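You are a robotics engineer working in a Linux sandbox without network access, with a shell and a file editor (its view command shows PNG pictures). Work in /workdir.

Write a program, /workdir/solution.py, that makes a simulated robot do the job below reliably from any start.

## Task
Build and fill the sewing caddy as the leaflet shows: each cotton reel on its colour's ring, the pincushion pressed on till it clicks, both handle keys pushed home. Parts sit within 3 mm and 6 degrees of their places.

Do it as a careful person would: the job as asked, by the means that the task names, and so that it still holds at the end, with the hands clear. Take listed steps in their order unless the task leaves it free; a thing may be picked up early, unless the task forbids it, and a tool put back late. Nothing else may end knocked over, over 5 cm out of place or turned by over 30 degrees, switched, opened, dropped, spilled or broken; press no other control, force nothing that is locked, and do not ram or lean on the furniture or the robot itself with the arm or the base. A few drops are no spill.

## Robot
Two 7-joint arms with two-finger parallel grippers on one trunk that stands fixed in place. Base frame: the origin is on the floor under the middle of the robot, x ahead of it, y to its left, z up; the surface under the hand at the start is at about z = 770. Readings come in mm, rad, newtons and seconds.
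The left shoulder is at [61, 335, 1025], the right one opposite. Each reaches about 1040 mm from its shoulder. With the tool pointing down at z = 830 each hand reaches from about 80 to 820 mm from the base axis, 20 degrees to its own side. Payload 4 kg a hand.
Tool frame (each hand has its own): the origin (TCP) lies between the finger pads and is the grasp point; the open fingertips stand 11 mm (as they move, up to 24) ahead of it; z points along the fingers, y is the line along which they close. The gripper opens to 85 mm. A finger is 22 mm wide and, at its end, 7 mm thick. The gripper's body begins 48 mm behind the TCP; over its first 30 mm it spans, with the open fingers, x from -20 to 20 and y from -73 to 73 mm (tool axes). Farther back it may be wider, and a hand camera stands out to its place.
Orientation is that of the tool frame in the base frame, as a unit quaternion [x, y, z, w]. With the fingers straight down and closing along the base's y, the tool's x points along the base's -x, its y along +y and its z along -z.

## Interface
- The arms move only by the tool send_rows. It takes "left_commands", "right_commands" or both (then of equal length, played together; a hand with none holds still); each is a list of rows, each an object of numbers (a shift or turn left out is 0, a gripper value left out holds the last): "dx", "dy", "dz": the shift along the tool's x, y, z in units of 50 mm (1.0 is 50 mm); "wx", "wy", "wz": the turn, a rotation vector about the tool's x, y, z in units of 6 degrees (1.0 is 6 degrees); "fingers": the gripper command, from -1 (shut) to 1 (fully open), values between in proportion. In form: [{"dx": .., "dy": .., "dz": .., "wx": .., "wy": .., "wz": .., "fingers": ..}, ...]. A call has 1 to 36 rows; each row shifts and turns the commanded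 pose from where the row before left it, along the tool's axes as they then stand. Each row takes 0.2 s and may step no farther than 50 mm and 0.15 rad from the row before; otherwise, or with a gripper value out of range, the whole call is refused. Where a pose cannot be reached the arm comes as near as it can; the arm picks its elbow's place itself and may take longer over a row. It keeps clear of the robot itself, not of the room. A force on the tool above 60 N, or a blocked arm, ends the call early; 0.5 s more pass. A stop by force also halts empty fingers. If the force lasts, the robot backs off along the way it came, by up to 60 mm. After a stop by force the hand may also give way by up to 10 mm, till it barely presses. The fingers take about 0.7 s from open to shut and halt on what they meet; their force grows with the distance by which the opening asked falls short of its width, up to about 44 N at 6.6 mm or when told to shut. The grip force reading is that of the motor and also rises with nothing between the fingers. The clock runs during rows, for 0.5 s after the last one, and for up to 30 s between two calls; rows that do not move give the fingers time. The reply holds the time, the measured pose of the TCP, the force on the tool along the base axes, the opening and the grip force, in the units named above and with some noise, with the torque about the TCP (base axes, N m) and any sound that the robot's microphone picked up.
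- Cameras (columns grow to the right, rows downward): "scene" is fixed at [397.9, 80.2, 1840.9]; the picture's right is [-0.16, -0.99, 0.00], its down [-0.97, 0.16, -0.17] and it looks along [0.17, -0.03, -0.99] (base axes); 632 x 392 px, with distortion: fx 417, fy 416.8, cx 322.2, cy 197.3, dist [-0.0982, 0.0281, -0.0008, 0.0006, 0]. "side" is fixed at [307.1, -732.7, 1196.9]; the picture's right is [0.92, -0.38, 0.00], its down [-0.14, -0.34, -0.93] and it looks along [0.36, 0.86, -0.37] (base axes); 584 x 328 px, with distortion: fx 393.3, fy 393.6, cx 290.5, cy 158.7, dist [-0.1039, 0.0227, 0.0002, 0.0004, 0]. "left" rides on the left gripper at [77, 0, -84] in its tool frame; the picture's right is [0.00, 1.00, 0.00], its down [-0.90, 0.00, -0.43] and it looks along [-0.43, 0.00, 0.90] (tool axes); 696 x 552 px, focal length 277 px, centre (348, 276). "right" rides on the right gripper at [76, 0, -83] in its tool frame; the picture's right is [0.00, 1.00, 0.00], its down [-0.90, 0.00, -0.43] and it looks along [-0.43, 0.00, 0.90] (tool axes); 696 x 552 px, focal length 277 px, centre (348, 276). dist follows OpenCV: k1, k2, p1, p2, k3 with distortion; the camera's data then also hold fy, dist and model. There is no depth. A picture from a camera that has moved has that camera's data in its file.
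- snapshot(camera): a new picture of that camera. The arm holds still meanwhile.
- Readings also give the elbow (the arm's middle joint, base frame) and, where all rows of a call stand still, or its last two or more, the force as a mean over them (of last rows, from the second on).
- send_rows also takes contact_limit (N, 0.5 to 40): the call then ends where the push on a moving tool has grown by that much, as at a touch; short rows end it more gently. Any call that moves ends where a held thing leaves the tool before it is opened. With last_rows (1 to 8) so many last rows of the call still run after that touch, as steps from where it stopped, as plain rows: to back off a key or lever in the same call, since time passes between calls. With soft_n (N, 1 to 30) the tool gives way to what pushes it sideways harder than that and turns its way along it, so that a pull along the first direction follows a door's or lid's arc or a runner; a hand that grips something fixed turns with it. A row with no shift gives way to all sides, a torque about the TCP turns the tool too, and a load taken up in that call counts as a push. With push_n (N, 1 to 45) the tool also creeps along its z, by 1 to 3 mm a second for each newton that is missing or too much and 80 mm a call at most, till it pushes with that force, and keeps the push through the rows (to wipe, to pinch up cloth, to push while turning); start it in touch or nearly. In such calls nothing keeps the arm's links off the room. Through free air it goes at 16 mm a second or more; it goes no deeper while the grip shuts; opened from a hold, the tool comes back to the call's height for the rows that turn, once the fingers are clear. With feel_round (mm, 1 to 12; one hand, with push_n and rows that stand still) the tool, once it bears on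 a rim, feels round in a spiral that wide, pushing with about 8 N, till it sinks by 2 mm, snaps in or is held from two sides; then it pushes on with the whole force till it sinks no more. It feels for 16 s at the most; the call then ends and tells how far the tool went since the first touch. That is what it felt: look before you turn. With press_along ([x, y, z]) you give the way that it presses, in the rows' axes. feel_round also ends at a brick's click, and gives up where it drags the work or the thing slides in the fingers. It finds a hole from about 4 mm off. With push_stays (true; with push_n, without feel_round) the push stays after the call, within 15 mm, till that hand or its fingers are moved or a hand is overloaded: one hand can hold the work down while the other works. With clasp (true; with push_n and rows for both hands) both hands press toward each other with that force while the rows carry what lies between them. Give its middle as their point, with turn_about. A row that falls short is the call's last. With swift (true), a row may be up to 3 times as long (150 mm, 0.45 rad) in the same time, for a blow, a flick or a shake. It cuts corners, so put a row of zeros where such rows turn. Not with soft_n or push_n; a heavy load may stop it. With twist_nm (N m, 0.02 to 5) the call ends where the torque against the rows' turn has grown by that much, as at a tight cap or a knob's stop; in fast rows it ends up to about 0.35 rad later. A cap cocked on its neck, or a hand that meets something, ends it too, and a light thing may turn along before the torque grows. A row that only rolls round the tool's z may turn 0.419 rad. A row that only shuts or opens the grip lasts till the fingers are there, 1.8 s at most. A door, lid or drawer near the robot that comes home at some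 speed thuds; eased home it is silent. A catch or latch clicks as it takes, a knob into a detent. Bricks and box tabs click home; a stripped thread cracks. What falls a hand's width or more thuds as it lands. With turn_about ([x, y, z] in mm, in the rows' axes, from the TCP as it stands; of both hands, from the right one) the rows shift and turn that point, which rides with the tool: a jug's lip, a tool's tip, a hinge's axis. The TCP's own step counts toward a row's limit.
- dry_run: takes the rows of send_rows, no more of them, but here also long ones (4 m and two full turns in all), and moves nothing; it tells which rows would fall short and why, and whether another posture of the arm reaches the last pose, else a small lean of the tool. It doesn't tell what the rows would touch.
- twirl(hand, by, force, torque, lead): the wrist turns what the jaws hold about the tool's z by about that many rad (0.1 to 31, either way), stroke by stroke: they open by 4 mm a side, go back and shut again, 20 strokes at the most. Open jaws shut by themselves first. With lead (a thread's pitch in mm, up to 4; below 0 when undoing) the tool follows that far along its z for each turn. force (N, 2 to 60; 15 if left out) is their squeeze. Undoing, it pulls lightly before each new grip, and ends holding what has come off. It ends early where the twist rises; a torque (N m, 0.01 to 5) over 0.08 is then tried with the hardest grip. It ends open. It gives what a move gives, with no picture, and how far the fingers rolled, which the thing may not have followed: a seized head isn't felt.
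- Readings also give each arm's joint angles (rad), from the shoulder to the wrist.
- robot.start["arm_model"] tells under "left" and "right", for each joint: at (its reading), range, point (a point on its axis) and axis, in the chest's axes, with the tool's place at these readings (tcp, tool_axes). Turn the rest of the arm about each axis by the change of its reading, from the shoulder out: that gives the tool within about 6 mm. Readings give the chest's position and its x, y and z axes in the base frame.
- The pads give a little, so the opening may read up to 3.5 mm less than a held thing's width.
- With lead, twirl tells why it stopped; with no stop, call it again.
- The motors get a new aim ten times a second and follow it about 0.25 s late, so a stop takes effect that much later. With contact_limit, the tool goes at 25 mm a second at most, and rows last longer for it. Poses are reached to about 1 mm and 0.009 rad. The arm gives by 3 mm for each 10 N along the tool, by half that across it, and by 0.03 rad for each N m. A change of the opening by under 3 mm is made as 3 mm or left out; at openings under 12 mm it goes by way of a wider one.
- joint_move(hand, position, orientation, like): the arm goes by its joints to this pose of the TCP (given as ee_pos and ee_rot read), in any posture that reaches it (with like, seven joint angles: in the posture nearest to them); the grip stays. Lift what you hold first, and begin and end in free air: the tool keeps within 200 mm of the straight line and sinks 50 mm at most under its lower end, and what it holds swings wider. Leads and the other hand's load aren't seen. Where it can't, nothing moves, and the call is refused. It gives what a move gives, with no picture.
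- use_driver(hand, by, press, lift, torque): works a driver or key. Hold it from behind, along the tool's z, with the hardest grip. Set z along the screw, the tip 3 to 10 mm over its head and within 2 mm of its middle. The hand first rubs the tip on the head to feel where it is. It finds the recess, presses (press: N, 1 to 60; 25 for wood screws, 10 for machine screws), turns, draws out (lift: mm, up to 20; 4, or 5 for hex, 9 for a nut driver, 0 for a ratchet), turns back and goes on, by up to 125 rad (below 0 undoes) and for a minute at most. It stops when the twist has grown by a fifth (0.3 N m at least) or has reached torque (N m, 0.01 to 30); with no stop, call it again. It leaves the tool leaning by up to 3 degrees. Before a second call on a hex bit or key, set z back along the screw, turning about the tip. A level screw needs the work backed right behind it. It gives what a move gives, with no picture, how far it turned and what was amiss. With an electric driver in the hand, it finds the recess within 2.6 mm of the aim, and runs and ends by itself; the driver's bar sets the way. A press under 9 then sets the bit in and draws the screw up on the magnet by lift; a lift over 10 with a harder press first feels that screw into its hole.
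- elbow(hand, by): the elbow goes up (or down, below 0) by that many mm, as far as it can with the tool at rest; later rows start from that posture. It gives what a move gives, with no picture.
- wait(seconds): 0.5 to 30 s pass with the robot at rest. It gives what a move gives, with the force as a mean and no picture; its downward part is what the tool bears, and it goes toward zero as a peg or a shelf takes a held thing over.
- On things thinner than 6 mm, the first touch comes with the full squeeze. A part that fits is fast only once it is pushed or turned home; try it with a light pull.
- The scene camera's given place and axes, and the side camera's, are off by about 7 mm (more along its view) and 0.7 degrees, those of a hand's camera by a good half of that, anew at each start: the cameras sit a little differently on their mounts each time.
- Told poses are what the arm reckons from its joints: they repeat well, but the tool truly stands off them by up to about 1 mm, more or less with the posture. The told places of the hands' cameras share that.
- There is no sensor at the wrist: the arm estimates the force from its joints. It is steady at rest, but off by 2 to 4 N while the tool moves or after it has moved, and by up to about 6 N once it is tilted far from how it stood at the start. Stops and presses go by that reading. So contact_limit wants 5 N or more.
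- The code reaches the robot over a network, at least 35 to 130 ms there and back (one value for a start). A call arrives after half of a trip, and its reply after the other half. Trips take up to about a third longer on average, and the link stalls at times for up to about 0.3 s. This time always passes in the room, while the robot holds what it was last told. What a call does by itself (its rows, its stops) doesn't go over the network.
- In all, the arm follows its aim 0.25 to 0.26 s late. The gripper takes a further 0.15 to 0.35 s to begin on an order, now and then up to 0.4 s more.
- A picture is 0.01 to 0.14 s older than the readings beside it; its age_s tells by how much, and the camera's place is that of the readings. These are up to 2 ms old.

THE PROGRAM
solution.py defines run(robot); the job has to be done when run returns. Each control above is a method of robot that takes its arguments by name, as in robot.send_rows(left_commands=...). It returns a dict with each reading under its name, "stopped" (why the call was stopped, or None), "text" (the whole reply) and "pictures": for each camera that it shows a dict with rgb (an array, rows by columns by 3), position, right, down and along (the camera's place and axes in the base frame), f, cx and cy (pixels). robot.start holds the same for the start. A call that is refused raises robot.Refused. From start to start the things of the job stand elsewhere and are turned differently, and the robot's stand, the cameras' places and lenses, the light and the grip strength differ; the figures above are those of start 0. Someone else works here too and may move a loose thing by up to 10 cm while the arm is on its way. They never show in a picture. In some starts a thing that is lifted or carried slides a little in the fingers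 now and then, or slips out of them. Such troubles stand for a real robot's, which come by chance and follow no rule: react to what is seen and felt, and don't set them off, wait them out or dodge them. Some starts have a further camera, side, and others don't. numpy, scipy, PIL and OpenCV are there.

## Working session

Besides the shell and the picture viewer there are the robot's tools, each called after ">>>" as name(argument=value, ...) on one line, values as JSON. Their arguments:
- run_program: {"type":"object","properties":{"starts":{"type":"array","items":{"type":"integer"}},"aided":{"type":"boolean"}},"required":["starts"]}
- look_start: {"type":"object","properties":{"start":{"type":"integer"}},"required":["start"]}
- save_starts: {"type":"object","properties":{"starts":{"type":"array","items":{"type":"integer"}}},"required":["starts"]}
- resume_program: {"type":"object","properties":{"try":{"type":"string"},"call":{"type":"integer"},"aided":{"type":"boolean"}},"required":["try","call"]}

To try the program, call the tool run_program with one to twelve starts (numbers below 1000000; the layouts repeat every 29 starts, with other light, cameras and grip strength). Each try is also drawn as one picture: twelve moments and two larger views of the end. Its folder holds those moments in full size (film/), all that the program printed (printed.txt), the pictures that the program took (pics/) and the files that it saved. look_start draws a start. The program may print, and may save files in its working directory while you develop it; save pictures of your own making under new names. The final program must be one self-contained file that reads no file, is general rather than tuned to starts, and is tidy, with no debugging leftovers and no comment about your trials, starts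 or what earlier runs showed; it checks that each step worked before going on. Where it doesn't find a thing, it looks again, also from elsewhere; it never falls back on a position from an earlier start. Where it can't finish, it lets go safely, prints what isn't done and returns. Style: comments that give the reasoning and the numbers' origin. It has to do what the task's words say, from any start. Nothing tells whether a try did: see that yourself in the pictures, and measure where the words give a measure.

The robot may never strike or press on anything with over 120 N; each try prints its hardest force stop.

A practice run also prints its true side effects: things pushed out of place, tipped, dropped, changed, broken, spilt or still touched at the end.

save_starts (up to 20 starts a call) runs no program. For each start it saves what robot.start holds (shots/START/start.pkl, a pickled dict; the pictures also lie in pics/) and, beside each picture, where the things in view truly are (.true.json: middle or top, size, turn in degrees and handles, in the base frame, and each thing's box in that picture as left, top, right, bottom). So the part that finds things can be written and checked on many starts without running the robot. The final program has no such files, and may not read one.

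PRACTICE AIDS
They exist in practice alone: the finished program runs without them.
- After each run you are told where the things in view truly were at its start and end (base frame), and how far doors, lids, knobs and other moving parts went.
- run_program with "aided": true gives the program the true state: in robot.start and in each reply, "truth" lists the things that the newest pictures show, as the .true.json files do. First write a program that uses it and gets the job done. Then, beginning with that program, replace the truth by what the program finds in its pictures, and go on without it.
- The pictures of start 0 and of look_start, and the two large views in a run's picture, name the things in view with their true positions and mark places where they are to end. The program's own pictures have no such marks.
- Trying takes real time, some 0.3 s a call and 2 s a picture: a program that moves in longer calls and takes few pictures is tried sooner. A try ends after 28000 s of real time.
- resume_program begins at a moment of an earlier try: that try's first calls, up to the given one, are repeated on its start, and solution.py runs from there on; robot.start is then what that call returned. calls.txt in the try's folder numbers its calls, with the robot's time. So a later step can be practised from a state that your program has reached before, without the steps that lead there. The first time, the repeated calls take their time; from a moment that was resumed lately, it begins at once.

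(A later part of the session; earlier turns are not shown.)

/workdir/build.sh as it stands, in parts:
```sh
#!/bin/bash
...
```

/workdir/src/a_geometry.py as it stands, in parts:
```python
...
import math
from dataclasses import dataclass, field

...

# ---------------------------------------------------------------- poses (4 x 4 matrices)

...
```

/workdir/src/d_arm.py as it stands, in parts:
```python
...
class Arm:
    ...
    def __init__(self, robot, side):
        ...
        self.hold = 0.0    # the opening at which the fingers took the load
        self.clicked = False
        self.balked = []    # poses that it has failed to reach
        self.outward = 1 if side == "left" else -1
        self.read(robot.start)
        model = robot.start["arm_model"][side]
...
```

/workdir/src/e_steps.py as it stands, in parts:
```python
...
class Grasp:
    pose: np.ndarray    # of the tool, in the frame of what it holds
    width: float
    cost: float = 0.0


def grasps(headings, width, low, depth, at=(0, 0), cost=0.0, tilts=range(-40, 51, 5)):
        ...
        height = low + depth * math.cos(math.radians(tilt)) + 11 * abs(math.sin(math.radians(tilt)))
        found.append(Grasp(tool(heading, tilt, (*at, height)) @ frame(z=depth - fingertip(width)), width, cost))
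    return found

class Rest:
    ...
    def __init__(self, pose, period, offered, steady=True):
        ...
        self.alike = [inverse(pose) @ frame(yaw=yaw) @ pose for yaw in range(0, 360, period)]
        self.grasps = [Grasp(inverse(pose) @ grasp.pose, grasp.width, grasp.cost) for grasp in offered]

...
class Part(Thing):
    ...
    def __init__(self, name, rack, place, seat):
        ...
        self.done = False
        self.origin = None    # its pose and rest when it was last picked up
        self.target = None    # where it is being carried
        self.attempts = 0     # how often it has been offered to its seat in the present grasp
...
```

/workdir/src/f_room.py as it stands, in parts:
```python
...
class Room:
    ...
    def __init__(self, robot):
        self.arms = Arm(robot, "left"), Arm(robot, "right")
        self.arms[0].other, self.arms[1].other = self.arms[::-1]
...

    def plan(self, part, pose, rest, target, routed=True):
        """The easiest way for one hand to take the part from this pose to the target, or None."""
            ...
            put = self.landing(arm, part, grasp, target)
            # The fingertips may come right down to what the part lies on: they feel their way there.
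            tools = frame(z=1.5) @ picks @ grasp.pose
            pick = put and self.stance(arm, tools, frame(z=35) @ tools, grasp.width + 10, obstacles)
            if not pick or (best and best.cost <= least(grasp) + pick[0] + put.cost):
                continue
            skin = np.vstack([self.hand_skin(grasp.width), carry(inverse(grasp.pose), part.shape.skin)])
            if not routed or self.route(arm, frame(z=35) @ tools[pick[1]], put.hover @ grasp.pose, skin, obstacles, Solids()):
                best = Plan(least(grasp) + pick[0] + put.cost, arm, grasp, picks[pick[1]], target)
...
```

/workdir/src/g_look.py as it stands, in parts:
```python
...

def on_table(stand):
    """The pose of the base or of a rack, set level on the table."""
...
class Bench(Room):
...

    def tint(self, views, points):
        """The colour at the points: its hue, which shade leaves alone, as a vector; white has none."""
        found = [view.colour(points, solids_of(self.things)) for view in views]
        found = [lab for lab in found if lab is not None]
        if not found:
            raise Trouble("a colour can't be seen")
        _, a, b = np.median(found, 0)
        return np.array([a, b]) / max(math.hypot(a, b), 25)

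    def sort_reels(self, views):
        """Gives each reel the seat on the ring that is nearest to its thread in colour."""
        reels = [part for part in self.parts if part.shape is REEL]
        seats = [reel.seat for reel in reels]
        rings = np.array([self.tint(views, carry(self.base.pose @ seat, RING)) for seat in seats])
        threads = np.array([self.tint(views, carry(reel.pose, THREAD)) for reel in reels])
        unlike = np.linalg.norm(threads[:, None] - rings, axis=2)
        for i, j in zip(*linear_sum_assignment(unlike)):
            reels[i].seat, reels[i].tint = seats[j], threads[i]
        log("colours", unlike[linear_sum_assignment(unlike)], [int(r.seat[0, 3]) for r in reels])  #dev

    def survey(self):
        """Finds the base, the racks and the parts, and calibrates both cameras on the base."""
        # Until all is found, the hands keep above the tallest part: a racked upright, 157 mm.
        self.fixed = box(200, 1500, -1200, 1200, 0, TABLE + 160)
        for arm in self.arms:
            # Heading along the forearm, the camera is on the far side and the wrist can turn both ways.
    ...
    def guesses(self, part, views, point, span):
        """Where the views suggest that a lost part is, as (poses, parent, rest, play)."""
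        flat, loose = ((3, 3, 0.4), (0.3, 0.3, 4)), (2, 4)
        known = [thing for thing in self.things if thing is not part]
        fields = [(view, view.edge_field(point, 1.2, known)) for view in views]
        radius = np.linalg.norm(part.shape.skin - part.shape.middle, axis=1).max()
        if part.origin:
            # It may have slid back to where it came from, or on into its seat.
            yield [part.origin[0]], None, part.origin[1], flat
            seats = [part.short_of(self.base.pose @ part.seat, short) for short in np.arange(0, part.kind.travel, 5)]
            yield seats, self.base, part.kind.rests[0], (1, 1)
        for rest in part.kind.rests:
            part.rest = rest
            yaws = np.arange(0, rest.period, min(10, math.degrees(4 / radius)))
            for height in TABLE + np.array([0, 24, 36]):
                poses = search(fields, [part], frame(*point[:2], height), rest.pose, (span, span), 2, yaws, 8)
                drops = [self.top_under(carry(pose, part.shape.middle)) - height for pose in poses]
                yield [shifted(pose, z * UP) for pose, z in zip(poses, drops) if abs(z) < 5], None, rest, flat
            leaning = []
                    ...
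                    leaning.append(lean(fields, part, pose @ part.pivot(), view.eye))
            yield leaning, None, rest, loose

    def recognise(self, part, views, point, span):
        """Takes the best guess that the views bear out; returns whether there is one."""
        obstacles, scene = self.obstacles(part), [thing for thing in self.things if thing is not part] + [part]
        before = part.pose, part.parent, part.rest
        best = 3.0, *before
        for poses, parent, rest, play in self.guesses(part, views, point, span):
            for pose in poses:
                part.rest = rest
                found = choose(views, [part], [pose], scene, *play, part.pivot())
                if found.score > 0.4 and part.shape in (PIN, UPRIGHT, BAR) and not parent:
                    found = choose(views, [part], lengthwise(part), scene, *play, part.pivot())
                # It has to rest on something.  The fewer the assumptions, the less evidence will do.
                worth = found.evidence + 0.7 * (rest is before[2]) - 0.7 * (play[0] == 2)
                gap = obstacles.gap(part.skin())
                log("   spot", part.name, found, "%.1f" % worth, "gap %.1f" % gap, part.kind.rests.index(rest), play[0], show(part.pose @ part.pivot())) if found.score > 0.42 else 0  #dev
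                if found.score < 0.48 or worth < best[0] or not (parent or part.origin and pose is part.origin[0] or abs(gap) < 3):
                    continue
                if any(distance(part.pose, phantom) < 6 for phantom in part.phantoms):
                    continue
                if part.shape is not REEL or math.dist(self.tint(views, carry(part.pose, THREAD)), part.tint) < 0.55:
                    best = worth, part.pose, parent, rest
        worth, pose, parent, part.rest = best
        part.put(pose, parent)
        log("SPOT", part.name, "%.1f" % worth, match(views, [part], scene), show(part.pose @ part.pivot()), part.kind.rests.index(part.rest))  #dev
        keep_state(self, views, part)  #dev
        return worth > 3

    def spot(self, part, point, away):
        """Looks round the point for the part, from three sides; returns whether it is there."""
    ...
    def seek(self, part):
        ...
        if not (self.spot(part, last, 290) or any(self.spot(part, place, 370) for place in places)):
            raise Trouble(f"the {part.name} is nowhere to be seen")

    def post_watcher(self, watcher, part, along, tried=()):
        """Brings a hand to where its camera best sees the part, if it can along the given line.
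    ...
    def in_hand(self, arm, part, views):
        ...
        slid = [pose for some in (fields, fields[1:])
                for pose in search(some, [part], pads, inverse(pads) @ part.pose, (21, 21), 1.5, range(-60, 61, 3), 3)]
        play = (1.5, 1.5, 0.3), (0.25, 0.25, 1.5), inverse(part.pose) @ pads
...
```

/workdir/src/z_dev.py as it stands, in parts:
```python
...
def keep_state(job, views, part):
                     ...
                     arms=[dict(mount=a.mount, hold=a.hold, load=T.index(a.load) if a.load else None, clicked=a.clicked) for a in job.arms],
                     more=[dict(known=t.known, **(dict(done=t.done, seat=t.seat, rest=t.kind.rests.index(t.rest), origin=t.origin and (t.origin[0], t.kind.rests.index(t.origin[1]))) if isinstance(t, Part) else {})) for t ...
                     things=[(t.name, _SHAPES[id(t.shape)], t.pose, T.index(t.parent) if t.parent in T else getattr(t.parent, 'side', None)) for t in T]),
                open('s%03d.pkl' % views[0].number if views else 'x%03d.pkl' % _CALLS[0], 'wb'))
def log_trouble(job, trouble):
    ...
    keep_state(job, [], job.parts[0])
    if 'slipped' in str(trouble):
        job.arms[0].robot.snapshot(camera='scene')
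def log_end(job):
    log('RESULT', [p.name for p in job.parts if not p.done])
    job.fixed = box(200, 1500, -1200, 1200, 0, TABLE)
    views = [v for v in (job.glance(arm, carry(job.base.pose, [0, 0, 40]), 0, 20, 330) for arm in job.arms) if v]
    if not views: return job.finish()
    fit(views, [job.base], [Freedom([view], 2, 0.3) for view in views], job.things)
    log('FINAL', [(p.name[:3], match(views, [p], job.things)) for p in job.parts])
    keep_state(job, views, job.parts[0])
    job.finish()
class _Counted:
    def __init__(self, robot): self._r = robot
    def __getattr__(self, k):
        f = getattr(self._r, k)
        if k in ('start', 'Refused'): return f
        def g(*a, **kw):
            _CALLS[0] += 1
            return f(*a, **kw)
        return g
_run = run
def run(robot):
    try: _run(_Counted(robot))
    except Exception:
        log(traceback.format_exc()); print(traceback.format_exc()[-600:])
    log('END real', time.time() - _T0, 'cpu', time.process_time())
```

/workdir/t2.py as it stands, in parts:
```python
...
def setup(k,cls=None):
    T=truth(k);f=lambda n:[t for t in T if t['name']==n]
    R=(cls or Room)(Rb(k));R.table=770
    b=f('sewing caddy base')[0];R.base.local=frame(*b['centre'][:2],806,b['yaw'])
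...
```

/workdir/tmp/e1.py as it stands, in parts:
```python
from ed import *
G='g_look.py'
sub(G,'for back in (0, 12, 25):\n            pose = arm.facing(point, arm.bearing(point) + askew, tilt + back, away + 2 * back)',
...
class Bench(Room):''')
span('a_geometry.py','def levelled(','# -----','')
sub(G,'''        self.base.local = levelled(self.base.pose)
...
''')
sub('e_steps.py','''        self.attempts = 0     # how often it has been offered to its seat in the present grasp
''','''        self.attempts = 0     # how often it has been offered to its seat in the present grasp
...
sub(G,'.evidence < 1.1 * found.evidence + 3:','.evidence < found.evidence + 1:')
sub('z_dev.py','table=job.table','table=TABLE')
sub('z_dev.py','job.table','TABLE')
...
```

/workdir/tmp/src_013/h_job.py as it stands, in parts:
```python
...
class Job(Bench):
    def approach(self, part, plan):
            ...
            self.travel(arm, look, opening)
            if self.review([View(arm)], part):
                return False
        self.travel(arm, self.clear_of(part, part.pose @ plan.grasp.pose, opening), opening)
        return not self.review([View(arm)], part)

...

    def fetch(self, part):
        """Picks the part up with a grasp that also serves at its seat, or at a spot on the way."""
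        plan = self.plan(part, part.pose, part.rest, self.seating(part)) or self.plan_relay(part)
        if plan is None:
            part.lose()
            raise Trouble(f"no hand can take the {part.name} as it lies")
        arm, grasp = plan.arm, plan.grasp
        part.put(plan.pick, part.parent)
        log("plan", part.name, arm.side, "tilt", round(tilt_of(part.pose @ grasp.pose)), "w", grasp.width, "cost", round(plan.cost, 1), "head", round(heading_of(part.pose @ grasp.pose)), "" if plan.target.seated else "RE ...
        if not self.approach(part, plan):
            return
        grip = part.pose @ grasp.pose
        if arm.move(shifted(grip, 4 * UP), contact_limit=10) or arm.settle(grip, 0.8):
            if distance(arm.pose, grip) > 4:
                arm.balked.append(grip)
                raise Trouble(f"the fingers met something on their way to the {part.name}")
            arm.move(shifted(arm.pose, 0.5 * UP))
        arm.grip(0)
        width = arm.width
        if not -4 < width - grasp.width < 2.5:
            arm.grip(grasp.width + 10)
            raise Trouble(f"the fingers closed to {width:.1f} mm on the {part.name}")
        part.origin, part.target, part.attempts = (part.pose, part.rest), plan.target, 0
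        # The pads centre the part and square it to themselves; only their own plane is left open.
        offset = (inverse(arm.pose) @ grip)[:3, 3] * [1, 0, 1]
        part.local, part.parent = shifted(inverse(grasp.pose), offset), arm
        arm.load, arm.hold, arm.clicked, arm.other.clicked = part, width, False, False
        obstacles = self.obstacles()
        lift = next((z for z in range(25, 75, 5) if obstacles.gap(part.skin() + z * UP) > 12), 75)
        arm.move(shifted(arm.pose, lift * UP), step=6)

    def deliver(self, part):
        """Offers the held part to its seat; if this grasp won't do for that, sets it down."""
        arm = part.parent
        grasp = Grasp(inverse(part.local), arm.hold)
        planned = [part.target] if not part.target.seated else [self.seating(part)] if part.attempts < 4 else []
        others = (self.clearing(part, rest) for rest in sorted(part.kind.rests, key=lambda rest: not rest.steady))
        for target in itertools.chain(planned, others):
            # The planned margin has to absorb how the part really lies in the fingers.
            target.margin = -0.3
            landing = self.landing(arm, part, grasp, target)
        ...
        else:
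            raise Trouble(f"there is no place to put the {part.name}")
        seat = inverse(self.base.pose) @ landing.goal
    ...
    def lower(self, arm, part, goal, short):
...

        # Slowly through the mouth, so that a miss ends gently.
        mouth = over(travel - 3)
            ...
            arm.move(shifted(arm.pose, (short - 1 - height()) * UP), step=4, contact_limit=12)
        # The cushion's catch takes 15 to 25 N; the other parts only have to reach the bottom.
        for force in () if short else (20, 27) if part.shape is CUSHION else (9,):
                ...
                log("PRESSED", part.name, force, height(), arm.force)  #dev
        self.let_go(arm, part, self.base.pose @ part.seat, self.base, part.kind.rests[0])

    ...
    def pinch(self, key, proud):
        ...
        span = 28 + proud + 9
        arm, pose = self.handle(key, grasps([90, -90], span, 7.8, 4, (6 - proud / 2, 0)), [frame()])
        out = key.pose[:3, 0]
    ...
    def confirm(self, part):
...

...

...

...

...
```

```bash
cd /workdir; cat > tmp/e2.py <<'E'
from ed import *
G='g_look.py';H='h_job.py';E='e_steps.py'
sub(G,'range(-60, 61, 3), 3)]','range(-60, 61, 3), 5)]')
sub('a_geometry.py','''# ---------------------------------------------------------------- poses''','''class Stuck(Trouble):
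    """Trying again at once is no use."""


# ---------------------------------------------------------------- poses''')
sub(E,'''    width: float
    cost: float = 0.0
''','''    width: float
    cost: float = 0.0
    low: float = math.inf    # the fingertips' height over the foot of what it holds
''')
sub(E,'''        found.append(Grasp(tool(heading, tilt, (*at, height)) @ frame(z=depth - fingertip(width)), width, cost))
''','''        pose = tool(heading, tilt, (*at, height)) @ frame(z=depth - fingertip(width))
        found.append(Grasp(pose, width, cost, low))
''')
sub(E,'[Grasp(inverse(pose) @ grasp.pose, grasp.width, grasp.cost) for grasp in offered]','[replace(grasp, pose=inverse(pose) @ grasp.pose) for grasp in offered]')
sub('a_geometry.py','import dataclass, field','import dataclass, field, replace')
sub(E,'''        self.origin = None    # its pose and rest when it was last picked up
''','''        self.clicked = False
        self.berth = rack, place
        self.origin = None    # its pose and rest when a hand last went for it
''')
sub(G,'''        if part.origin:
            # It may have slid back to where it came from, or on into its seat.
            yield [part.origin[0]], None, part.origin[1], flat
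            seats = [part.short_of(self.base.pose @ part.seat, short) for short in np.arange(0, part.kind.travel, 5)]
            yield seats, self.base, part.kind.rests[0], (1, 1)
''','''        # It may have slid back to where it came from, or on into its seat.
        rack, place = part.berth
        yield [rack.pose @ place], rack, part.kind.rests[0], (1, 1)
        seats = [part.short_of(self.base.pose @ part.seat, short) for short in np.arange(0, part.kind.travel, 5)]
        yield seats, self.base, part.kind.rests[0], (1, 1)
        if part.origin:
            yield [part.origin[0]], None, part.origin[1], flat
''')
span(G,'    def recognise(','    def spot(','''    def recognise(self, part, views, point, span):
        """Takes the best guess that the views bear out; returns whether there is one."""
        obstacles, scene = self.obstacles(part), [thing for thing in self.things if thing is not part] + [part]
        before = part.pose, part.parent, part.rest
        best = 3.0, *before    # under 3 standard deviations it may be anything
        for poses, parent, rest, play in self.guesses(part, views, point, span):
            for pose in poses:
                part.rest = rest
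                found = choose(views, [part], [pose], scene, *play, part.pivot())
                if found.score > 0.4 and part.shape in (PIN, UPRIGHT, BAR) and rest.period > ROUND:
                    found = choose(views, [part], lengthwise(part), scene, *play, part.pivot())
                # The less a guess assumes, the less evidence it needs.
                worth = found.evidence + 0.7 * (rest is before[2]) - 0.7 * (play is LEANING)
                worth -= 1.5 * sum(math.dist(part.middle(), phantom) < 6 for phantom in part.phantoms)
                resting = parent or abs(obstacles.gap(part.skin())) < 3
                log("   spot", part.name, found, "%.1f" % worth, "gap %.1f" % obstacles.gap(part.skin()), part.kind.rests.index(rest), "lean" * (play is LEANING), parent and parent.name, show(part.pose @ part.pivot())) if found.score > 0.42 and worth > best[0] - 1 else 0  #dev
                if found.score > 0.48 and worth > best[0] and resting and self.same_colour(part, views):
                    best = worth, part.pose, parent, rest
        worth, pose, parent, part.rest = best
        part.put(pose, parent)
        log("SPOT", part.name, "%.1f" % worth, match(views, [part], scene), show(part.pose @ part.pivot()), part.kind.rests.index(part.rest), parent and parent.name)  #dev
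        keep_state(self, views, part)  #dev
        return worth > 3

    def same_colour(self, part, views):
        return part.tint is None or math.dist(self.tint(views, carry(part.pose, THREAD)), part.tint) < 0.55

''')
sub(G,'''        flat, loose = ((3, 3, 0.4), (0.3, 0.3, 4)), (2, 4)
''','')
sub(G,'None, part.origin[1], flat','None, part.origin[1], FLAT')
sub(G,'None, rest, flat','None, rest, FLAT')
sub(G,'None, rest, loose','None, rest, LEANING')
sub(G,'part.kind.rests[0], (1, 1)','part.kind.rests[0], FITTED',2)
sub(G,'''def on_table(''','''# By how many mm and degrees a fit may move a part that is in its place, lies flat or leans.
FITTED, FLAT, LEANING = (1, 1), ((3, 3, 0.4), (0.3, 0.3, 4)), (2, 4)


def on_table(''')
sub(G,'''            raise Trouble(f"the {part.name} is nowhere to be seen")

    def post''','''            raise Stuck(f"the {part.name} is nowhere to be seen")

    def post''')
sub(G,'''        found = [lab for lab in found if lab is not None]
        if not found:
            raise Trouble("a colour can't be seen")
        _, a, b = np.median(found, 0)
''','''        _, a, b = np.median([lab for lab in found if lab is not None] or [np.zeros(3)], 0)
''')
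sub(G,'''        for i, j in zip(*linear_sum_assignment(unlike)):
''','''        for i, j in zip(*linear_sum_assignment(unlike)):
            if unlike[i, j] > 0.6:
                raise Trouble("the reels' colours don't match the rings'")
''')
# ---- room
sub('f_room.py','''    def plan(self, part''','''    def footing(self, arm, grasp, picks, obstacles):
        """The best of a part's equal poses for this arm to take it in this grasp, as in stance."""
        # The fingertips may come right down to what the part lies on: they feel their way there.
        tools = frame(z=1.5) @ picks @ grasp.pose
        return self.stance(arm, tools, frame(z=35) @ tools, grasp.width + 10, obstacles)

    def blocker(self, part):
        """The neighbour that has to go before any hand can take the part, or None."""
        picks = np.array([part.pose @ turn for turn in part.rest.alike])
        near = [other for other in self.parts if other.known and other is not part and other.parent is not self.base]
        near.sort(key=lambda other: other.solids().gap(part.skin(), 200))
        for count in range(min(5, len(near) + 1)):
            obstacles = self.obstacles(part, *near[:count])
            if any(self.footing(arm, grasp, picks, obstacles) for grasp in part.rest.grasps for arm in self.arms):
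                return near[count - 1] if count else None
        return None

    def plan(self, part''')
span('f_room.py','''            # The fingertips may come right down to what the part lies on: they feel their way there.
            tools''','''            if not pick or''','''            pick = put and self.footing(arm, grasp, picks, obstacles)
''')
sub('f_room.py','''            if not routed or self.route(arm, frame(z=35) @ tools[pick[1]], put''','''            start = frame(z=36.5) @ picks[pick[1]] @ grasp.pose
            if not routed or self.route(arm, start, put''')
# ---- job
sub(H,'''            if self.review([View(arm)], part):
''','''            if not self.review([View(arm)], part):
''')
sub(H,'return not self.review([View(arm)], part)','return self.review([View(arm)], part)')
span(H,'    def fetch(','    def deliver(','''    def fetch(self, part):
        """Picks the part up with a grasp that also serves at its seat, or at a spot on the way.

        If it has fallen among other parts, one of those may have to be set aside first.
        """
        plan = self.plan(part, part.pose, part.rest, self.seating(part)) or self.plan_relay(part)
        if plan is None:
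            other = self.blocker(part)
            log("blocker", other and other.name)  #dev
            if other is None:
                part.lose()
            elif other.rest.steady:
                plan = self.plan(other, other.pose, other.rest, self.clearing(other, other.rest))
            if plan is None:
                raise Stuck(f"no hand can take the {part.name} as it lies")
            part = other
        part.put(plan.pick, part.parent)
        log("plan", part.name, plan.arm.side, "tilt", round(tilt_of(part.pose @ plan.grasp.pose)), "w", plan.grasp.width, "cost", round(plan.cost, 1), "head", round(heading_of(part.pose @ plan.grasp.pose)), "" if plan.target.seated else "RELAY")  #dev
        if self.approach(part, plan):
            part.origin, part.target, part.attempts = (part.pose, part.rest), plan.target, 0
            self.take(plan.arm, part, plan.grasp)

    def take(self, arm, part, grasp):
        """Lowers the open hand over the part, grips it and lifts it clear."""
        grip = part.pose @ grasp.pose
        thin = grasp.low < 2 and part.rest is not part.kind.rests[0]
        if arm.move(shifted(grip, 4 * UP), contact_limit=10) or arm.settle(shifted(grip, 2 * thin * UP), 0.8):
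            if distance(arm.pose, grip) > 4:
                arm.balked.append(grip)
                raise Trouble(f"the fingers met something on their way to the {part.name}")
            arm.move(shifted(arm.pose, 0.5 * UP))
        elif thin:
            # The fingertips feel for the top under a thin part, and back off by what closing adds.
            ahead = fingertip(grasp.width) - fingertip(arm.width)
            arm.move(shifted(grip, -(ahead + 2.5) * UP), step=1, contact_limit=6)
            arm.move(shifted(arm.pose, (ahead + 0.5) * UP))
        arm.grip(0)
        width = arm.width
        log("GRIP", part.name, width, (arm.pose - grip)[:3, 3])  #dev
        if not -4 < width - grasp.width < 2.5:
            arm.grip(grasp.width + 10)
            arm.move(self.clear_of(part, arm.pose, arm.width), step=8)
            part.phantoms.append(part.middle())
            part.lose()
            raise Trouble(f"the fingers closed to {width:.1f} mm on the {part.name}")
        # The pads centre the part and square it to themselves; only their own plane is left open.
        offset = (inverse(arm.pose) @ grip)[:3, 3] * [1, 0, 1]
        part.local, part.parent = shifted(inverse(grasp.pose), offset), arm
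        arm.load, arm.hold = part, width
        part.clicked = arm.clicked = arm.other.clicked = False
        picked(arm)  #dev
        obstacles = self.obstacles()
        lift = next((z for z in range(25, 75, 5) if obstacles.gap(part.skin() + z * UP) > 12), 75)
        arm.move(shifted(arm.pose, lift * UP), step=6)

''')
sub(H,'''            raise Trouble(f"there is no place to put''','''            raise Stuck(f"there is no place to put''')
span(H,'        # Slowly through the mouth','        # The cushion\'s catch','''        def give_up(what):
            arm.move(shifted(arm.pose, max(travel + HOVER - height(), HOVER) * UP), step=6)
            raise Trouble(f"the {part.name} {what}")

        # Slowly through the mouth, so that a miss ends gently.
        mouth = over(travel - 3)
        (arm.move(over(travel + 7), contact_limit=8) or arm.settle(over(travel + 3))
         or arm.follow(between(arm.pose, mouth, 1.2, 3) + between(mouth, over(short - 1), 4, 3), contact_limit=6))
        log("DOWN", part.name, part.attempts, (part.pose - goal)[:3, 3], "short", short)  #dev
        if height() > travel + 2.5:
            give_up("met something over its seat")
        if height() > short + 3:
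            # A firmer push takes it off a chamfer.  After a miss, the hand also feels round.
            arm.press(-UP, 12, rows=3)
            if height() > travel - 3 and part.attempts > 1:
                arm.press(-UP, 10, feel_round=3)
            log("CAUGHT", (part.pose - goal)[:3, 3])  #dev
            if height() > travel - 3:
                give_up("missed its seat")
            arm.move(shifted(arm.pose, (short - 1 - height()) * UP), step=4, contact_limit=12)
''')
sub(H,'''        self.let_go(arm, part, self.base.pose @ part.seat,''','''        if height() < -6 and part.shape is not CUSHION and part.attempts < 3:
            give_up("has slid in the fingers")
        self.let_go(arm, part, self.base.pose @ part.seat,''')
sub(H,'''        def home():
            return proud < 2 and (part.shape is not CUSHION or any(arm.clicked for arm in self.arms))
''','''        def home():
            part.clicked |= any(arm.clicked for arm in self.arms)
            return proud < 2 and (part.shape is not CUSHION or part.clicked)
''')
sub(H,'grasps([90, -90], span, 7.8, 4, (6 - proud / 2, 0)), [frame()])','grasps([90, -90], span, 7.8, 4, (6 - proud / 2, 0), tilts=range(-40, 81, 5)), [frame()])')
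span(H,'    def complete(','    def unload(','''    def complete(self, part):
        """Works on a part, each turn doing what the state of things asks for, till it is home or stuck."""
        troubles, troubled = 0, False
        for arm in self.arms:
            arm.balked.clear()
        for _ in range(60):
            held = self.arms[0].load or self.arms[1].load
            lost = next((other for other in self.parts if not other.known), None)
            try:
                if troubled:
                    troubled = False
                    self.recoil()
                if held:
                    self.deliver(held)
                elif lost:
                    self.seek(lost)
                elif part.parent is self.base:
                    self.confirm(part)
                else:
                    self.fetch(part)
            except (Trouble, self.robot.Refused) as trouble:
                print("Trouble:", trouble)
                log_trouble(self, trouble)  #dev
                troubles, troubled = troubles + 1, True
                if troubles >= 10 or isinstance(trouble, Stuck):
                    break
            if part.done:
                return
        self.unload()
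        self.recoil()

    def inspect(self):
        """Looks the whole caddy over; a part that the pictures don't show in its seat isn't done."""
        views = list(filter(None, [self.glance(arm, carry(self.base.pose, 40 * UP), 0, 20, 330) for arm in self.arms]))
        self.measure(self.base, views)
        for part in self.parts:
            found = choose(views, [part], [part.pose], self.things, *FITTED)
            part.local, part.done = part.seat, found.score > 0.25 or found.count < 25
            log("FINAL", part.name, found) if found.score < 0.4 and found.count > 10 else 0  #dev

    def build(self):
        self.survey()
        for step in self.steps:
            # The far seats first, so that no finished part is in the way to them.
            # One that is stuck gets further turns when the others have made room.
            for part in sorted(step, key=lambda part: -(self.base.pose @ part.seat)[0, 3]) * 3:
                if not part.done:
                    log("=====", part.name)  #dev
                    self.complete(part)
            if not all(part.done for part in step) and give_way(self, step): continue  #dev
            if not all(part.done for part in step):
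                raise Trouble(f"the step with the {step[0].name} can't be finished")
        if not all(part.done for part in self.parts): return  #dev
        self.inspect()
        for part in self.parts:
            if not part.done:
                self.complete(part)

''')
sub('f_room.py','''        self.arms = Arm(robot, "left")''','''        self.robot = robot
        self.arms = Arm(robot, "left")''')
span('z_dev.py','def log_end(','class _Counted','''def log_end(job):
    log('RESULT', [p.name for p in job.parts if not p.done])
def give_way(job, step):
    for p in step:
        if not p.done:
            log('GAVE UP', p.name)
            if not p.known: p.put(frame(0, 2000, 0), None); p.known = True
    return step[0].shape not in (UPRIGHT, BAR)
DROP = {}
_RNG = [None]
def picked(arm):
    part = arm.load
    if _RNG[0] is None: _RNG[0] = np.random.default_rng(int(abs(arm.robot.start['left_ee_pos'][0] * 10 + arm.robot.start['pictures']['left']['position'][1] * 100)))
    arm.countdown = None
    if not hasattr(part, 'tested'):
        part.tested = True
        if _RNG[0].random() < DROP.get(part.name, 0): arm.countdown = int(_RNG[0].integers(2, 17))
_send = Arm.send
def _dropping(arm, rows, **options):
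    n = getattr(arm, 'countdown', None)
    if n is None or not arm.load or options: arm.countdown = None; return _send(arm, rows, **options)
    if n >= len(rows): arm.countdown -= len(rows); return _send(arm, rows, **options)
    arm.countdown = None
    rows = [dict(r) for r in rows[:n + 2]]; rows[n]['fingers'] = min((arm.hold + 8) / 42.5 - 1, 1.0)
    log('DROPPING', arm.load.name, n)
    _send(arm, rows + [{}] * 2)
    return _send(arm, [{'fingers': -1}])
Arm.send = _dropping
''')
sub('z_dev.py',"""    if 'slipped' in str(trouble):
        job.arms[0].robot.snapshot(camera='scene')
""","")
sub('z_dev.py',"origin=t.origin and","tint=t.tint, origin=t.origin and")
sub('z_dev.py',"open('s%03d.pkl' % views[0].number if views","open('s%03d.pkl' % views[0].number if views")
E
cd tmp && python e2.py && cd .. && ./build.sh; grep -h colours runs/013*/log.txt | cut -c1-60; sed -i 's/R=(cls or Room)(Rb(k));R.table=770/R=(cls or Room)(Rb(k))/' t2.py; (python t2.py $(seq 0 14) > tmp/a.txt & python t2.py $(seq 15 28) > tmp/b.txt; wait); cat tmp/a.txt tmp/b.txt | sed 's/[a-z][a-z][a-z]://g'
```

```text
2033 solution.py
colours [0.72 0.01 0.09 0.12 0.03] [96, 48, 0, -48, -96]
colours [0.3  0.04 0.03 0.08 0.  ] [96, 48, 0, -48, -96]
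colours [0.92 0.02 0.09 0.14 0.04] [96, 48, 0, -48, -96]
colours [0.29 0.03 0.15 0.14 0.  ] [96, 48, 0, -48, -96]
colours [0.21 0.04 0.04 0.05 0.01] [96, 48, 0, -48, -96]
colours [0.56 0.04 0.09 0.06 0.06] [96, 48, 0, -48, -96]
colours [0.26 0.04 0.04 0.09 0.02] [96, 48, 0, -48, -96]
colours [0.42 0.14 0.01 0.07 0.  ] [96, 48, 0, -48, -96]
colours [0.32 0.02 0.04 0.08 0.06] [96, 48, 0, -48, -96]
colours [1.16 0.05 0.12 0.3  0.06] [96, 48, 0, -48, -96]
colours [0.46 0.2  0.34 0.26 0.14] [96, 48, 0, -48, -96]
colours [0.48 0.07 0.09 0.15 0.16] [96, 48, 0, -48, -96]
0 l10/1 l10/1 r5/1 l15/0 l10/1 r10/0 r10/0 r10/0 r10/0 r10/0 r10/0 r10/0 r10/0 r10/0 r10/0 l25/7 l10/1 l10/0 l10/2 l-20/17 2s
1 l10/1 l10/1 r15/2 r5/0 r15/1 r25/1 r20/0 r15/0 r10/0 r10/0 l30/2 r20/1 r15/0 r10/0 r10/0 l10/1 l10/0 l10/0 l5/2 l0/10 3s
2 l30/20 l20/5 r15/2 r10/0 r15/1 r30/2 r25/1 r20/0 r15/0 r15/0 r30/3 r25/1 r20/1 r20/0 r15/0 l30/5 l30/3 l15/0 l15/7 l10/1>r10/6 4s
3 l10/6 l10/2 r5/1 r5/0 l10/1 r20/0 r20/0 r15/0 r10/0 r10/0 r25/1 r20/1 r15/0 r15/0 r10/0 l30/4 l10/1 l10/0 l10/13s18 l5/2>r10/5 3s
4 l15/0 l10/0 r20/2 r10/0 l20/1 r25/1 r20/0 r10/0 r10/0 r15/0 r30/2 r20/0 r15/0 r10/0 r10/0 l20/1 l20/0 l15/4 l10/8 l0/7 3s
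5 l10/1 l10/1 l10/1 l10/0 l10/1 r15/0 r15/0 r20/0 r20/0 r20/1 l10/0 l15/0 l20/1 l10/0 l20/1 l20/1 l15/1 l10/0 l10/2 l0/10 3s
6 l10/1 l10/0 r10/1 r10/0 r10/1 r20/0 r15/0 r15/0 r15/0 r15/0 r20/1 r15/0 r10/0 r10/0 r10/0 l20/1 l15/0 l10/0 l10/2 l-5/8 3s
7 l15/9 l10/1 r25/3 l15/0 l15/1 r25/1 r20/0 r15/0 r15/0 r10/0 r25/1 l15/0 r20/1 r15/0 r10/0 l20/0>l30/10 l10/1 l10/0 l15/6 l10/1>r-25/18 5s
8 l10/0 l10/0 r10/1 r10/0 r10/1 r20/0 r15/0 r15/0 r10/0 r10/0 r15/0 r10/0 r10/0 r10/0 r10/0 l10/0 l10/0 l10/1 l5/3 l5/3 2s
9 l15/8 l10/1 r10/1 r10/0 r15/1 r25/1 r20/0 r15/0 r15/0 r15/0 r25/1 r20/0 r15/0 r10/0 r10/0 l30/5 l10/1 l15/1 r40/11 l-30/23 3s
10 l10/0 l10/0 r10/1 r10/0 r15/1 r20/0 r15/0 r15/0 r15/0 r15/0 r10/0 r10/0 r10/0 r10/0 r10/0 l10/0 l15/0 l10/1 l5/4 l10/3 2s
11 l10/0 l10/0 r10/2 r5/0 r5/1 r10/0 r10/0 r10/0 r10/0 r10/0 r10/0 r10/0 r10/0 r10/0 r10/0 l20/0 l15/0 l15/1 l5/3 l10/3 2s
12 l10/1 l10/1 r5/2 r5/0 r10/1 r10/0 r10/0 r10/0 r10/0 r10/0 r10/0 r10/0 r10/0 r10/0 r10/0 l25/3 l25/3 l10/0 l10/6 r40/10 3s
13 l10/0 l15/0 r20/2 r10/0 r15/1 r15/0 r10/0 r10/0 r10/0 r10/0 r15/1 r10/0 r10/0 r10/0 r10/0 l10/0 l20/0 r40/5 l5/8 l5/10 2s
14 l20/9 l15/2 r5/1 r10/1 r20/2 r25/1 r15/0 r10/0 r10/0 r10/0 r25/1 r20/1 r10/0 r10/0 r10/0 l15/0>l45/13 l20/2 r25/5 l10/1>r25/6 l-15/12 4s
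15 l15/0 l15/0 l20/2 l10/0 r15/1 l25/1 r25/1 r15/0 r10/0 r10/0 l20/0 l20/0 r20/1 r15/0 r10/0 l20/0 l15/0 l10/8 l10/8 l15/8 3s
16 l15/3 l5/1 r10/2 l20/0 l15/1 r20/0 r15/0 r10/0 r10/0 r10/0 l25/1 r15/0 r10/0 r10/0 r10/0 l25/4 l10/2 l10/0 l10/7 l-20/18 3s
17 l10/2 l20/4 r5/2 r5/1 l20/1 r10/0 r10/0 r10/0 r10/0 r10/0 r10/0 r10/0 r10/0 r5/0 r10/0 l20/3 l15/2 l10/0 l10/2 l10/1>r10/4 3s
18 l10/1 l10/1 r5/1 r5/0 l20/1 r10/0 r10/0 r10/0 r10/0 r10/0 r10/0 r10/0 r10/0 r10/0 r10/0 l25/8 l10/1 l10/0 l10/8 l-20/17 2s
19 l10/0 l15/0 r20/2 l20/0 r15/1 r15/0 r10/0 r10/0 r10/0 r10/0 r15/1 r10/0 r10/0 r10/0 r10/0 l15/0 l20/0 l15/3 l0/6 l10/7 2s
20 l10/1 l10/1 r10/2 l15/0 l10/1 r10/0 r10/0 r10/0 r10/0 r10/0 r10/0 r10/0 r10/0 r10/0 r10/0 l20/5 l10/1 l10/0 l10/2 l5/2>r10/6 3s
21 l15/4 l15/0 r15/2 r5/0 l20/1 r25/1 r15/0 r10/0 r10/0 r10/0 r25/1 r20/1 r10/0 r10/0 r10/0 l30/8 l15/0 l20/3 r35/9 l-5/8 3s
22 l20/11 l10/4 r10/2 r15/1 l25/2 r20/0 r15/0 r10/0 r10/0 r15/0 r20/0 r15/0 r10/0 r10/0 r10/0 l20/1>l35/7 l15/2 l20/0 r40/11 l10/1>r15/4 4s
23 l10/0 l10/0 r10/1 r5/0 r15/2 r25/1 r15/0 r10/0 r10/0 r10/0 r25/1 r15/0 r10/0 r10/0 r10/0 l25/1 l10/0 l10/1 l10/5 l0/5 2s
24 l10/1 l10/0 r5/1 r5/0 l10/1 r15/0 r10/0 r10/0 r10/0 r10/0 r15/0 r10/0 r10/0 r10/0 r10/0 l25/2 l15/0 l10/0 l10/2 l0/9 2s
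25 l15/0 l10/0 l30/3 l20/0 l15/1 r10/0 r10/0 r10/0 r10/0 r15/0 r10/0 r10/0 r10/0 r15/0 r15/0 l25/2 l15/0 l10/1 l15/6 l0/6 3s
26 l10/5 l10/1 l15/1 l10/0 l10/1 r25/1 r20/0 r15/0 r10/0 r10/0 r25/2 l10/0 r15/0 r10/0 r10/0 l35/14 l15/1 l10/0 l10/1 l10/1>r15/7 3s
27 l10/0 l10/0 r10/1 r5/0 r15/1 r25/1 r15/0 r10/0 r10/0 r10/0 r25/1 r20/1 r10/0 r10/0 r10/0 l25/1 l25/2 l20/4 l15/7 l0/7 3s
28 l10/0 l10/0 r5/1 r5/0 l10/1 r15/0 r10/0 r10/0 r10/0 r10/0 r20/1 r10/0 r10/0 r10/0 r10/0 l15/0 l10/0 l10/1 l5/2 l5/3 2s
```

```bash
cd /workdir; cat > tmp/p2.py <<'E'
import sys;sys.path.insert(0,'/workdir')
from dev import *
np.set_printoptions(precision=0)
for s in (33,35,38,42,43):
    D=rundir(13,s);S=sorted(int(f[-7:-4]) for f in glob.glob(D+'/s*.pkl'));V,T,p=getstate(D,S[0]);sol=solids_of(T)
    reels=[t for t in T if t.shape is REEL]
    for n in (0,1,S[0]-1):
        v=getview(D,n)
        if n<2:
            d=load(f'{D}/s{S[0]:03d}.pkl');v.local=v.tool@d['arms'][v.side=='right']['mount']
        r=[v.colour(carry(T[0].pose@frame(x,47),RING),sol) for x in RING_X];t=[v.colour(carry(q.pose,THREAD),sol) for q in reels]
        f=lambda L:' '.join('-' if x is None else '%d,%d,%d'%tuple(x) for x in L)
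        print(s,n,v.side[0],'ring',f(r),'| reel',f(t))
E
python tmp/p2.py
```

```text
33 0 r ring 95,0,7 40,14,-36 55,-33,33 78,2,68 45,45,31 | reel 62,-4,-7 25,11,-28 33,-22,18 53,-7,42 21,25,15
33 1 l ring 93,0,9 40,13,-36 52,-32,32 74,4,67 41,47,31 | reel - 20,6,-19 - 49,2,50 -
33 8 l ring 93,0,9 38,14,-39 50,-33,32 74,4,67 40,47,31 | reel - - - - -
35 0 r ring 87,0,8 36,14,-31 48,-29,32 72,0,65 39,43,30 | reel 67,-5,-9 27,13,-33 36,-24,20 51,-9,43 23,26,15
35 1 l ring 94,0,14 40,13,-33 53,-34,35 79,6,72 44,51,33 | reel - 21,7,-18 - 50,3,52 -
35 8 l ring 95,0,12 37,14,-40 52,-38,34 78,6,73 - | reel - - - - -
38 0 r ring 97,0,11 41,14,-36 56,-32,35 81,8,73 46,52,37 | reel 69,-2,-1 27,12,-30 35,-23,22 53,-2,46 28,29,19
38 1 l ring 94,1,11 37,14,-34 51,-31,34 76,7,70 43,47,36 | reel - 29,9,-25 - 52,7,51 -
38 10 l ring 92,2,13 39,15,-27 52,-24,35 75,7,67 43,46,36 | reel - - - - -
42 0 r ring 91,2,6 36,17,-41 51,-32,33 76,6,70 42,47,34 | reel 69,-3,-4 26,10,-26 37,-24,22 54,-1,47 24,30,20
42 1 l ring 86,11,20 33,13,-26 47,-27,34 73,19,71 39,53,40 | reel - - - - -
42 8 l ring 86,11,20 31,13,-30 45,-29,34 72,19,71 40,55,40 | reel - - - - -
43 0 r ring 94,2,11 42,13,-32 55,-30,36 79,10,72 46,50,37 | reel 65,-1,0 23,8,-21 35,-23,22 57,-3,47 25,30,20
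43 1 l ring 90,3,10 39,16,-24 52,-18,36 71,12,64 46,42,38 | reel - - - - -
43 8 l ring 77,7,15 40,15,-13 49,-10,36 67,14,61 47,38,38 | reel - - - - -
```

```bash
cd /workdir; cat > tmp/e3.py <<'E'
from ed import *
G='g_look.py'
span(G,'    def tint(','    def survey(','''    def tint(self, views, points):
        """The colour at the points: its hue, which shade leaves alone, as a vector; white has little."""
        found = [view.colour(points, solids_of(self.things)) for view in views]
        light, a, b = np.median([lab for lab in found if lab is not None] or [(100, 0, 0)], 0)
        return np.array([a, b]) / max(math.hypot(a, b), 0.7 * light, 1)

    def sort_reels(self, views):
        """Gives each reel the seat on the ring that is nearest to its thread in colour."""
        reels = [part for part in self.parts if part.shape is REEL]
        seats = [reel.seat for reel in reels]
        for askew in (0, 45, -45):
            views += filter(None, [self.glance(self.arms[1], self.racks[0].pose[:3, 3], askew, 30, 380)])
            rings = np.array([self.tint(views, carry(self.base.pose @ seat, RING)) for seat in seats])
            threads = np.array([self.tint(views, carry(reel.pose, THREAD)) for reel in reels])
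            unlike = np.linalg.norm(threads[:, None] - rings, axis=2)
            pairs = linear_sum_assignment(unlike)
            log("colours", unlike[pairs], pairs[1])  #dev
            # Neighbouring colours, red and yellow or yellow and green, lie about 0.8 apart.
            if np.sort(unlike[pairs])[-2] < 0.5:
                for i, j in zip(*pairs):
                    reels[i].seat, reels[i].tint = seats[j], threads[i]
                return
        raise Trouble("the reels' colours don't match the rings'")

''')
E
cd tmp; python e3.py; cd ..; ./build.sh; cat > t5.py <<'E'
from t2 import *
for k in range(29):
    R=setup(k,Job);o=[]
    for p in R.parts: p.put(R.base.pose@p.seat,R.base)
    for key in R.parts[-2:]:
      for proud in (12,18):
        span=28+proud+9;key.local=key.seat@frame(-proud)
        try: a,T=R.handle(key,grasps([90,-90],span,7.8,4,(6-proud/2,0),tilts=range(-40,81,5)),[frame()]);o.append(f'{a.side[0]}{tilt_of(T):.0f}/{a.room(T)[0]:.0f}')
        except Trouble: o.append('NONE')
      key.local=key.seat
    if 'NONE' in o or min(int(x.split('/')[1]) for x in o)<25: print(k,*o)
E
python t5.py
```

```text
2038 solution.py
14 l20/80 l20/78 l65/8 l60/4
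```

```bash
cd /workdir; cat >> dev.py <<'E'
class Rb:
    def __init__(s,k): s.start=load(f'/workdir/shots/{k%29}/start.pkl')
def getjob(D,n):
    """a Job in the saved state n, with its views and the part in focus"""
    d=load(f'{D}/s{n:03d}.pkl' if n>=0 else f'{D}/x{-n:03d}.pkl');j=Job(Rb(int(D.split('start')[-1])));T=[j.base,*j.racks,*j.parts]
    for t,(_,_,pose,par),m in zip(T,d['things'],d['more']):
        t.put(pose,T[par] if isinstance(par,int) else None);t.known=m['known']
        if 'seat' in m: t.seat,t.done,t.rest,t.tint=m['seat'],m['done'],t.kind.rests[m['rest']],m.get('tint');t.origin=m['origin'] and (m['origin'][0],t.kind.rests[m['origin'][1]])
    j.fixed=Solids(*d['fixed']);V=[]
    for a,m in zip(j.arms,d['arms']): a.mount=m['mount']
    for k,l in d['views']: v=getview(D,k);v.local=l;V.append(v)
    return j,V,T[d['part']]
E
grep -n -B3 'SPOT' runs/013_start4[23]/log.txt runs/012_start29/log.txt | grep -E 'view|SPOT' | cut -c1-150 | head -20; for s in 42 43; do grep -n -E '^   view|SPOT' runs/013_start$s/log.txt | grep -B2 SPOT | head -6; done
```

```text
runs/013_start42/log.txt-270-   view 54 right
runs/013_start42/log.txt:272:SPOT pin 0.72/88 (690.03 -280.53 798.97 | 127.59 89.53 -5.17) 1
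runs/013_start43/log.txt:626:SPOT key 0.84/116 (502.78 33.81 765.90 | -43.55 -4.50 0.49) 0
runs/012_start29/log.txt:190:SPOT pincushion 0.64/78 (464.31 -193.46 789.39 | 7.91 -3.26 -0.69) 0
runs/012_start29/log.txt-271-   view 54 right
runs/012_start29/log.txt:273:SPOT pin 0.80/88 (659.55 -235.69 794.08 | 104.45 89.65 -17.00) 1
runs/012_start29/log.txt-278-   view 56 right
runs/012_start29/log.txt:280:SPOT pin 0.85/52 (662.85 -242.11 792.98 | 96.24 89.74 -24.94) 1
268:   view 53 right
270:   view 54 right
272:SPOT pin 0.72/88 (690.03 -280.53 798.97 | 127.59 89.53 -5.17) 1
617:   view 119 right
620:   view 120 right
626:SPOT key 0.84/116 (502.78 33.81 765.90 | -43.55 -4.50 0.49) 0
```

```bash
cd /workdir; cat > t11.py <<'E'
from dev import *
# t11.py RUN START STATE [span]: recognise again
D=rundir(int(sys.argv[1]),int(sys.argv[2]));j,V,p=getjob(D,int(sys.argv[3]));t=time.time()
c=np.append(p.middle()[:2],790);p.known=False
print(j.recognise(p,V,c,int((sys.argv+[120])[4])),time.time()-t);p.known=True
tile([cv2.resize(overlay(v,v.rgb,[p],j.things,s=3,pad=40),None,fx=1,fy=1) for v in V],'tmp/o.png',W=1500)
t=time.time();pl=j.plan(p,p.pose,p.rest,j.seating(p)) or j.plan_relay(p);print(pl and (pl.arm.side,pl.cost,pl.target.seated),time.time()-t)
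t=time.time();b=j.blocker(p);print(b and b.name,time.time()-t)
E
python t11.py 13 43 119; python t11.py 12 29 53;  python t11.py 13 42 53
```

```text
   spot key 0.72/110 11.7 gap 1.8 0  None (509.87 25.44 777.41 | -42.39 -0.14 -0.03)
   spot key 0.74/119 12.1 gap 4.6 0 lean None (507.41 23.78 783.44 | -45.94 -7.43 5.53)
SPOT key 11.7 0.72/110 (509.87 25.44 777.41 | -42.39 -0.14 -0.03) 0 None
True 8.227631092071533
('right', np.float64(3.604870281938099), True) 0.18859601020812988
None 0.012374401092529297
   spot pin 0.79/84 11.9 gap -2.8 1  None (637.41 -199.21 793.22 | 121.22 -0.02 -0.00)
   spot pin 0.80/97 13.1 gap -2.8 1  None (637.42 -199.24 793.26 | 121.20 0.01 -0.00)
   spot pin 0.80/108 13.6 gap -2.7 1  None (637.10 -198.93 793.30 | 121.21 0.02 -0.00)
   spot pin 0.79/132 14.0 gap -2.8 1 lean None (637.09 -199.61 795.56 | 122.07 -3.33 8.47)
   spot pin 0.77/137 13.8 gap -2.6 1 lean None (637.07 -199.58 795.69 | 122.06 -3.17 -0.74)
SPOT pin 14.0 0.79/132 (637.09 -199.61 795.56 | 122.07 -3.33 8.47) 1 None
True 7.816620349884033
('right', np.float64(15.261989338358493), True) 0.4635310173034668
None 0.009773969650268555
   spot pin 0.67/138 11.5 gap -0.5 1  None (661.63 -249.60 797.63 | 132.84 -0.36 0.00)
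   spot pin 0.66/138 11.4 gap -0.5 1  None (661.64 -249.60 797.53 | 132.83 -0.18 0.00)
   spot pin 0.67/138 11.5 gap -0.3 1  None (661.61 -249.56 797.71 | 132.86 -0.14 0.00)
   spot pin 0.66/138 11.2 gap -0.5 1  None (661.63 -249.60 797.55 | 132.88 -0.16 -0.00)
   spot pin 0.68/138 11.3 gap -0.4 1 lean None (661.43 -249.51 798.82 | 132.96 -1.77 0.10)
   spot pin 0.68/138 11.3 gap -0.3 1 lean None (661.44 -249.51 798.61 | 132.92 -1.39 0.18)
   spot pin 0.69/138 11.4 gap -0.4 1 lean None (661.43 -249.52 798.79 | 132.95 -1.82 -0.39)
   spot pin 0.69/138 11.3 gap -0.2 1 lean None (661.37 -249.47 798.84 | 132.92 -1.53 -0.66)
SPOT pin 11.5 0.67/138 (661.61 -249.56 797.71 | 132.86 -0.14 0.00) 1 None
True 6.918670177459717
('right', np.float64(15.26402127791307), True) 0.36205148696899414
None 0.005259275436401367
```

```bash
cd /workdir; cat > tmp/e4.py <<'E'
from ed import *
G='g_look.py'
sub(G,'''# By how many mm and degrees a fit may move a part that is in its place, lies flat or leans.
FITTED, FLAT, LEANING = (1, 1), ((3, 3, 0.4), (0.3, 0.3, 4)), (2, 4)
''','''# By how many mm and degrees a fit may move a part that is in its place, lies flat or leans.
# A round part's roll can't be seen, so it is held.
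FITTED, FLAT = (1, 1), ((3, 3, 0.4), (0.1, 0.1, 4))
LEANING, LEANING_ROUND = (2, 5), (2, (0.05, 4, 4))
''')
sub(G,'None, rest, LEANING\n','None, rest, LEANING_ROUND if part.shape.flanks else LEANING\n')
sub(G,'0.7 * (play is LEANING)','0.7 * (play not in (FITTED, FLAT))')
sub(G,'"lean" * (play is LEANING)','"lean" * (play not in (FITTED, FLAT))')
E
cd tmp; python e4.py; cd ..; ./build.sh; cat >> solution.py <<'E'
DROP.update({'divider':.4,'ribbon spool':.6,'thimble':.6,'pincushion':.6,'pin':.25,'reel':.25,'upright':.4,'handle bar':.5,'key':.5})
E
```

```text
2040 solution.py
```

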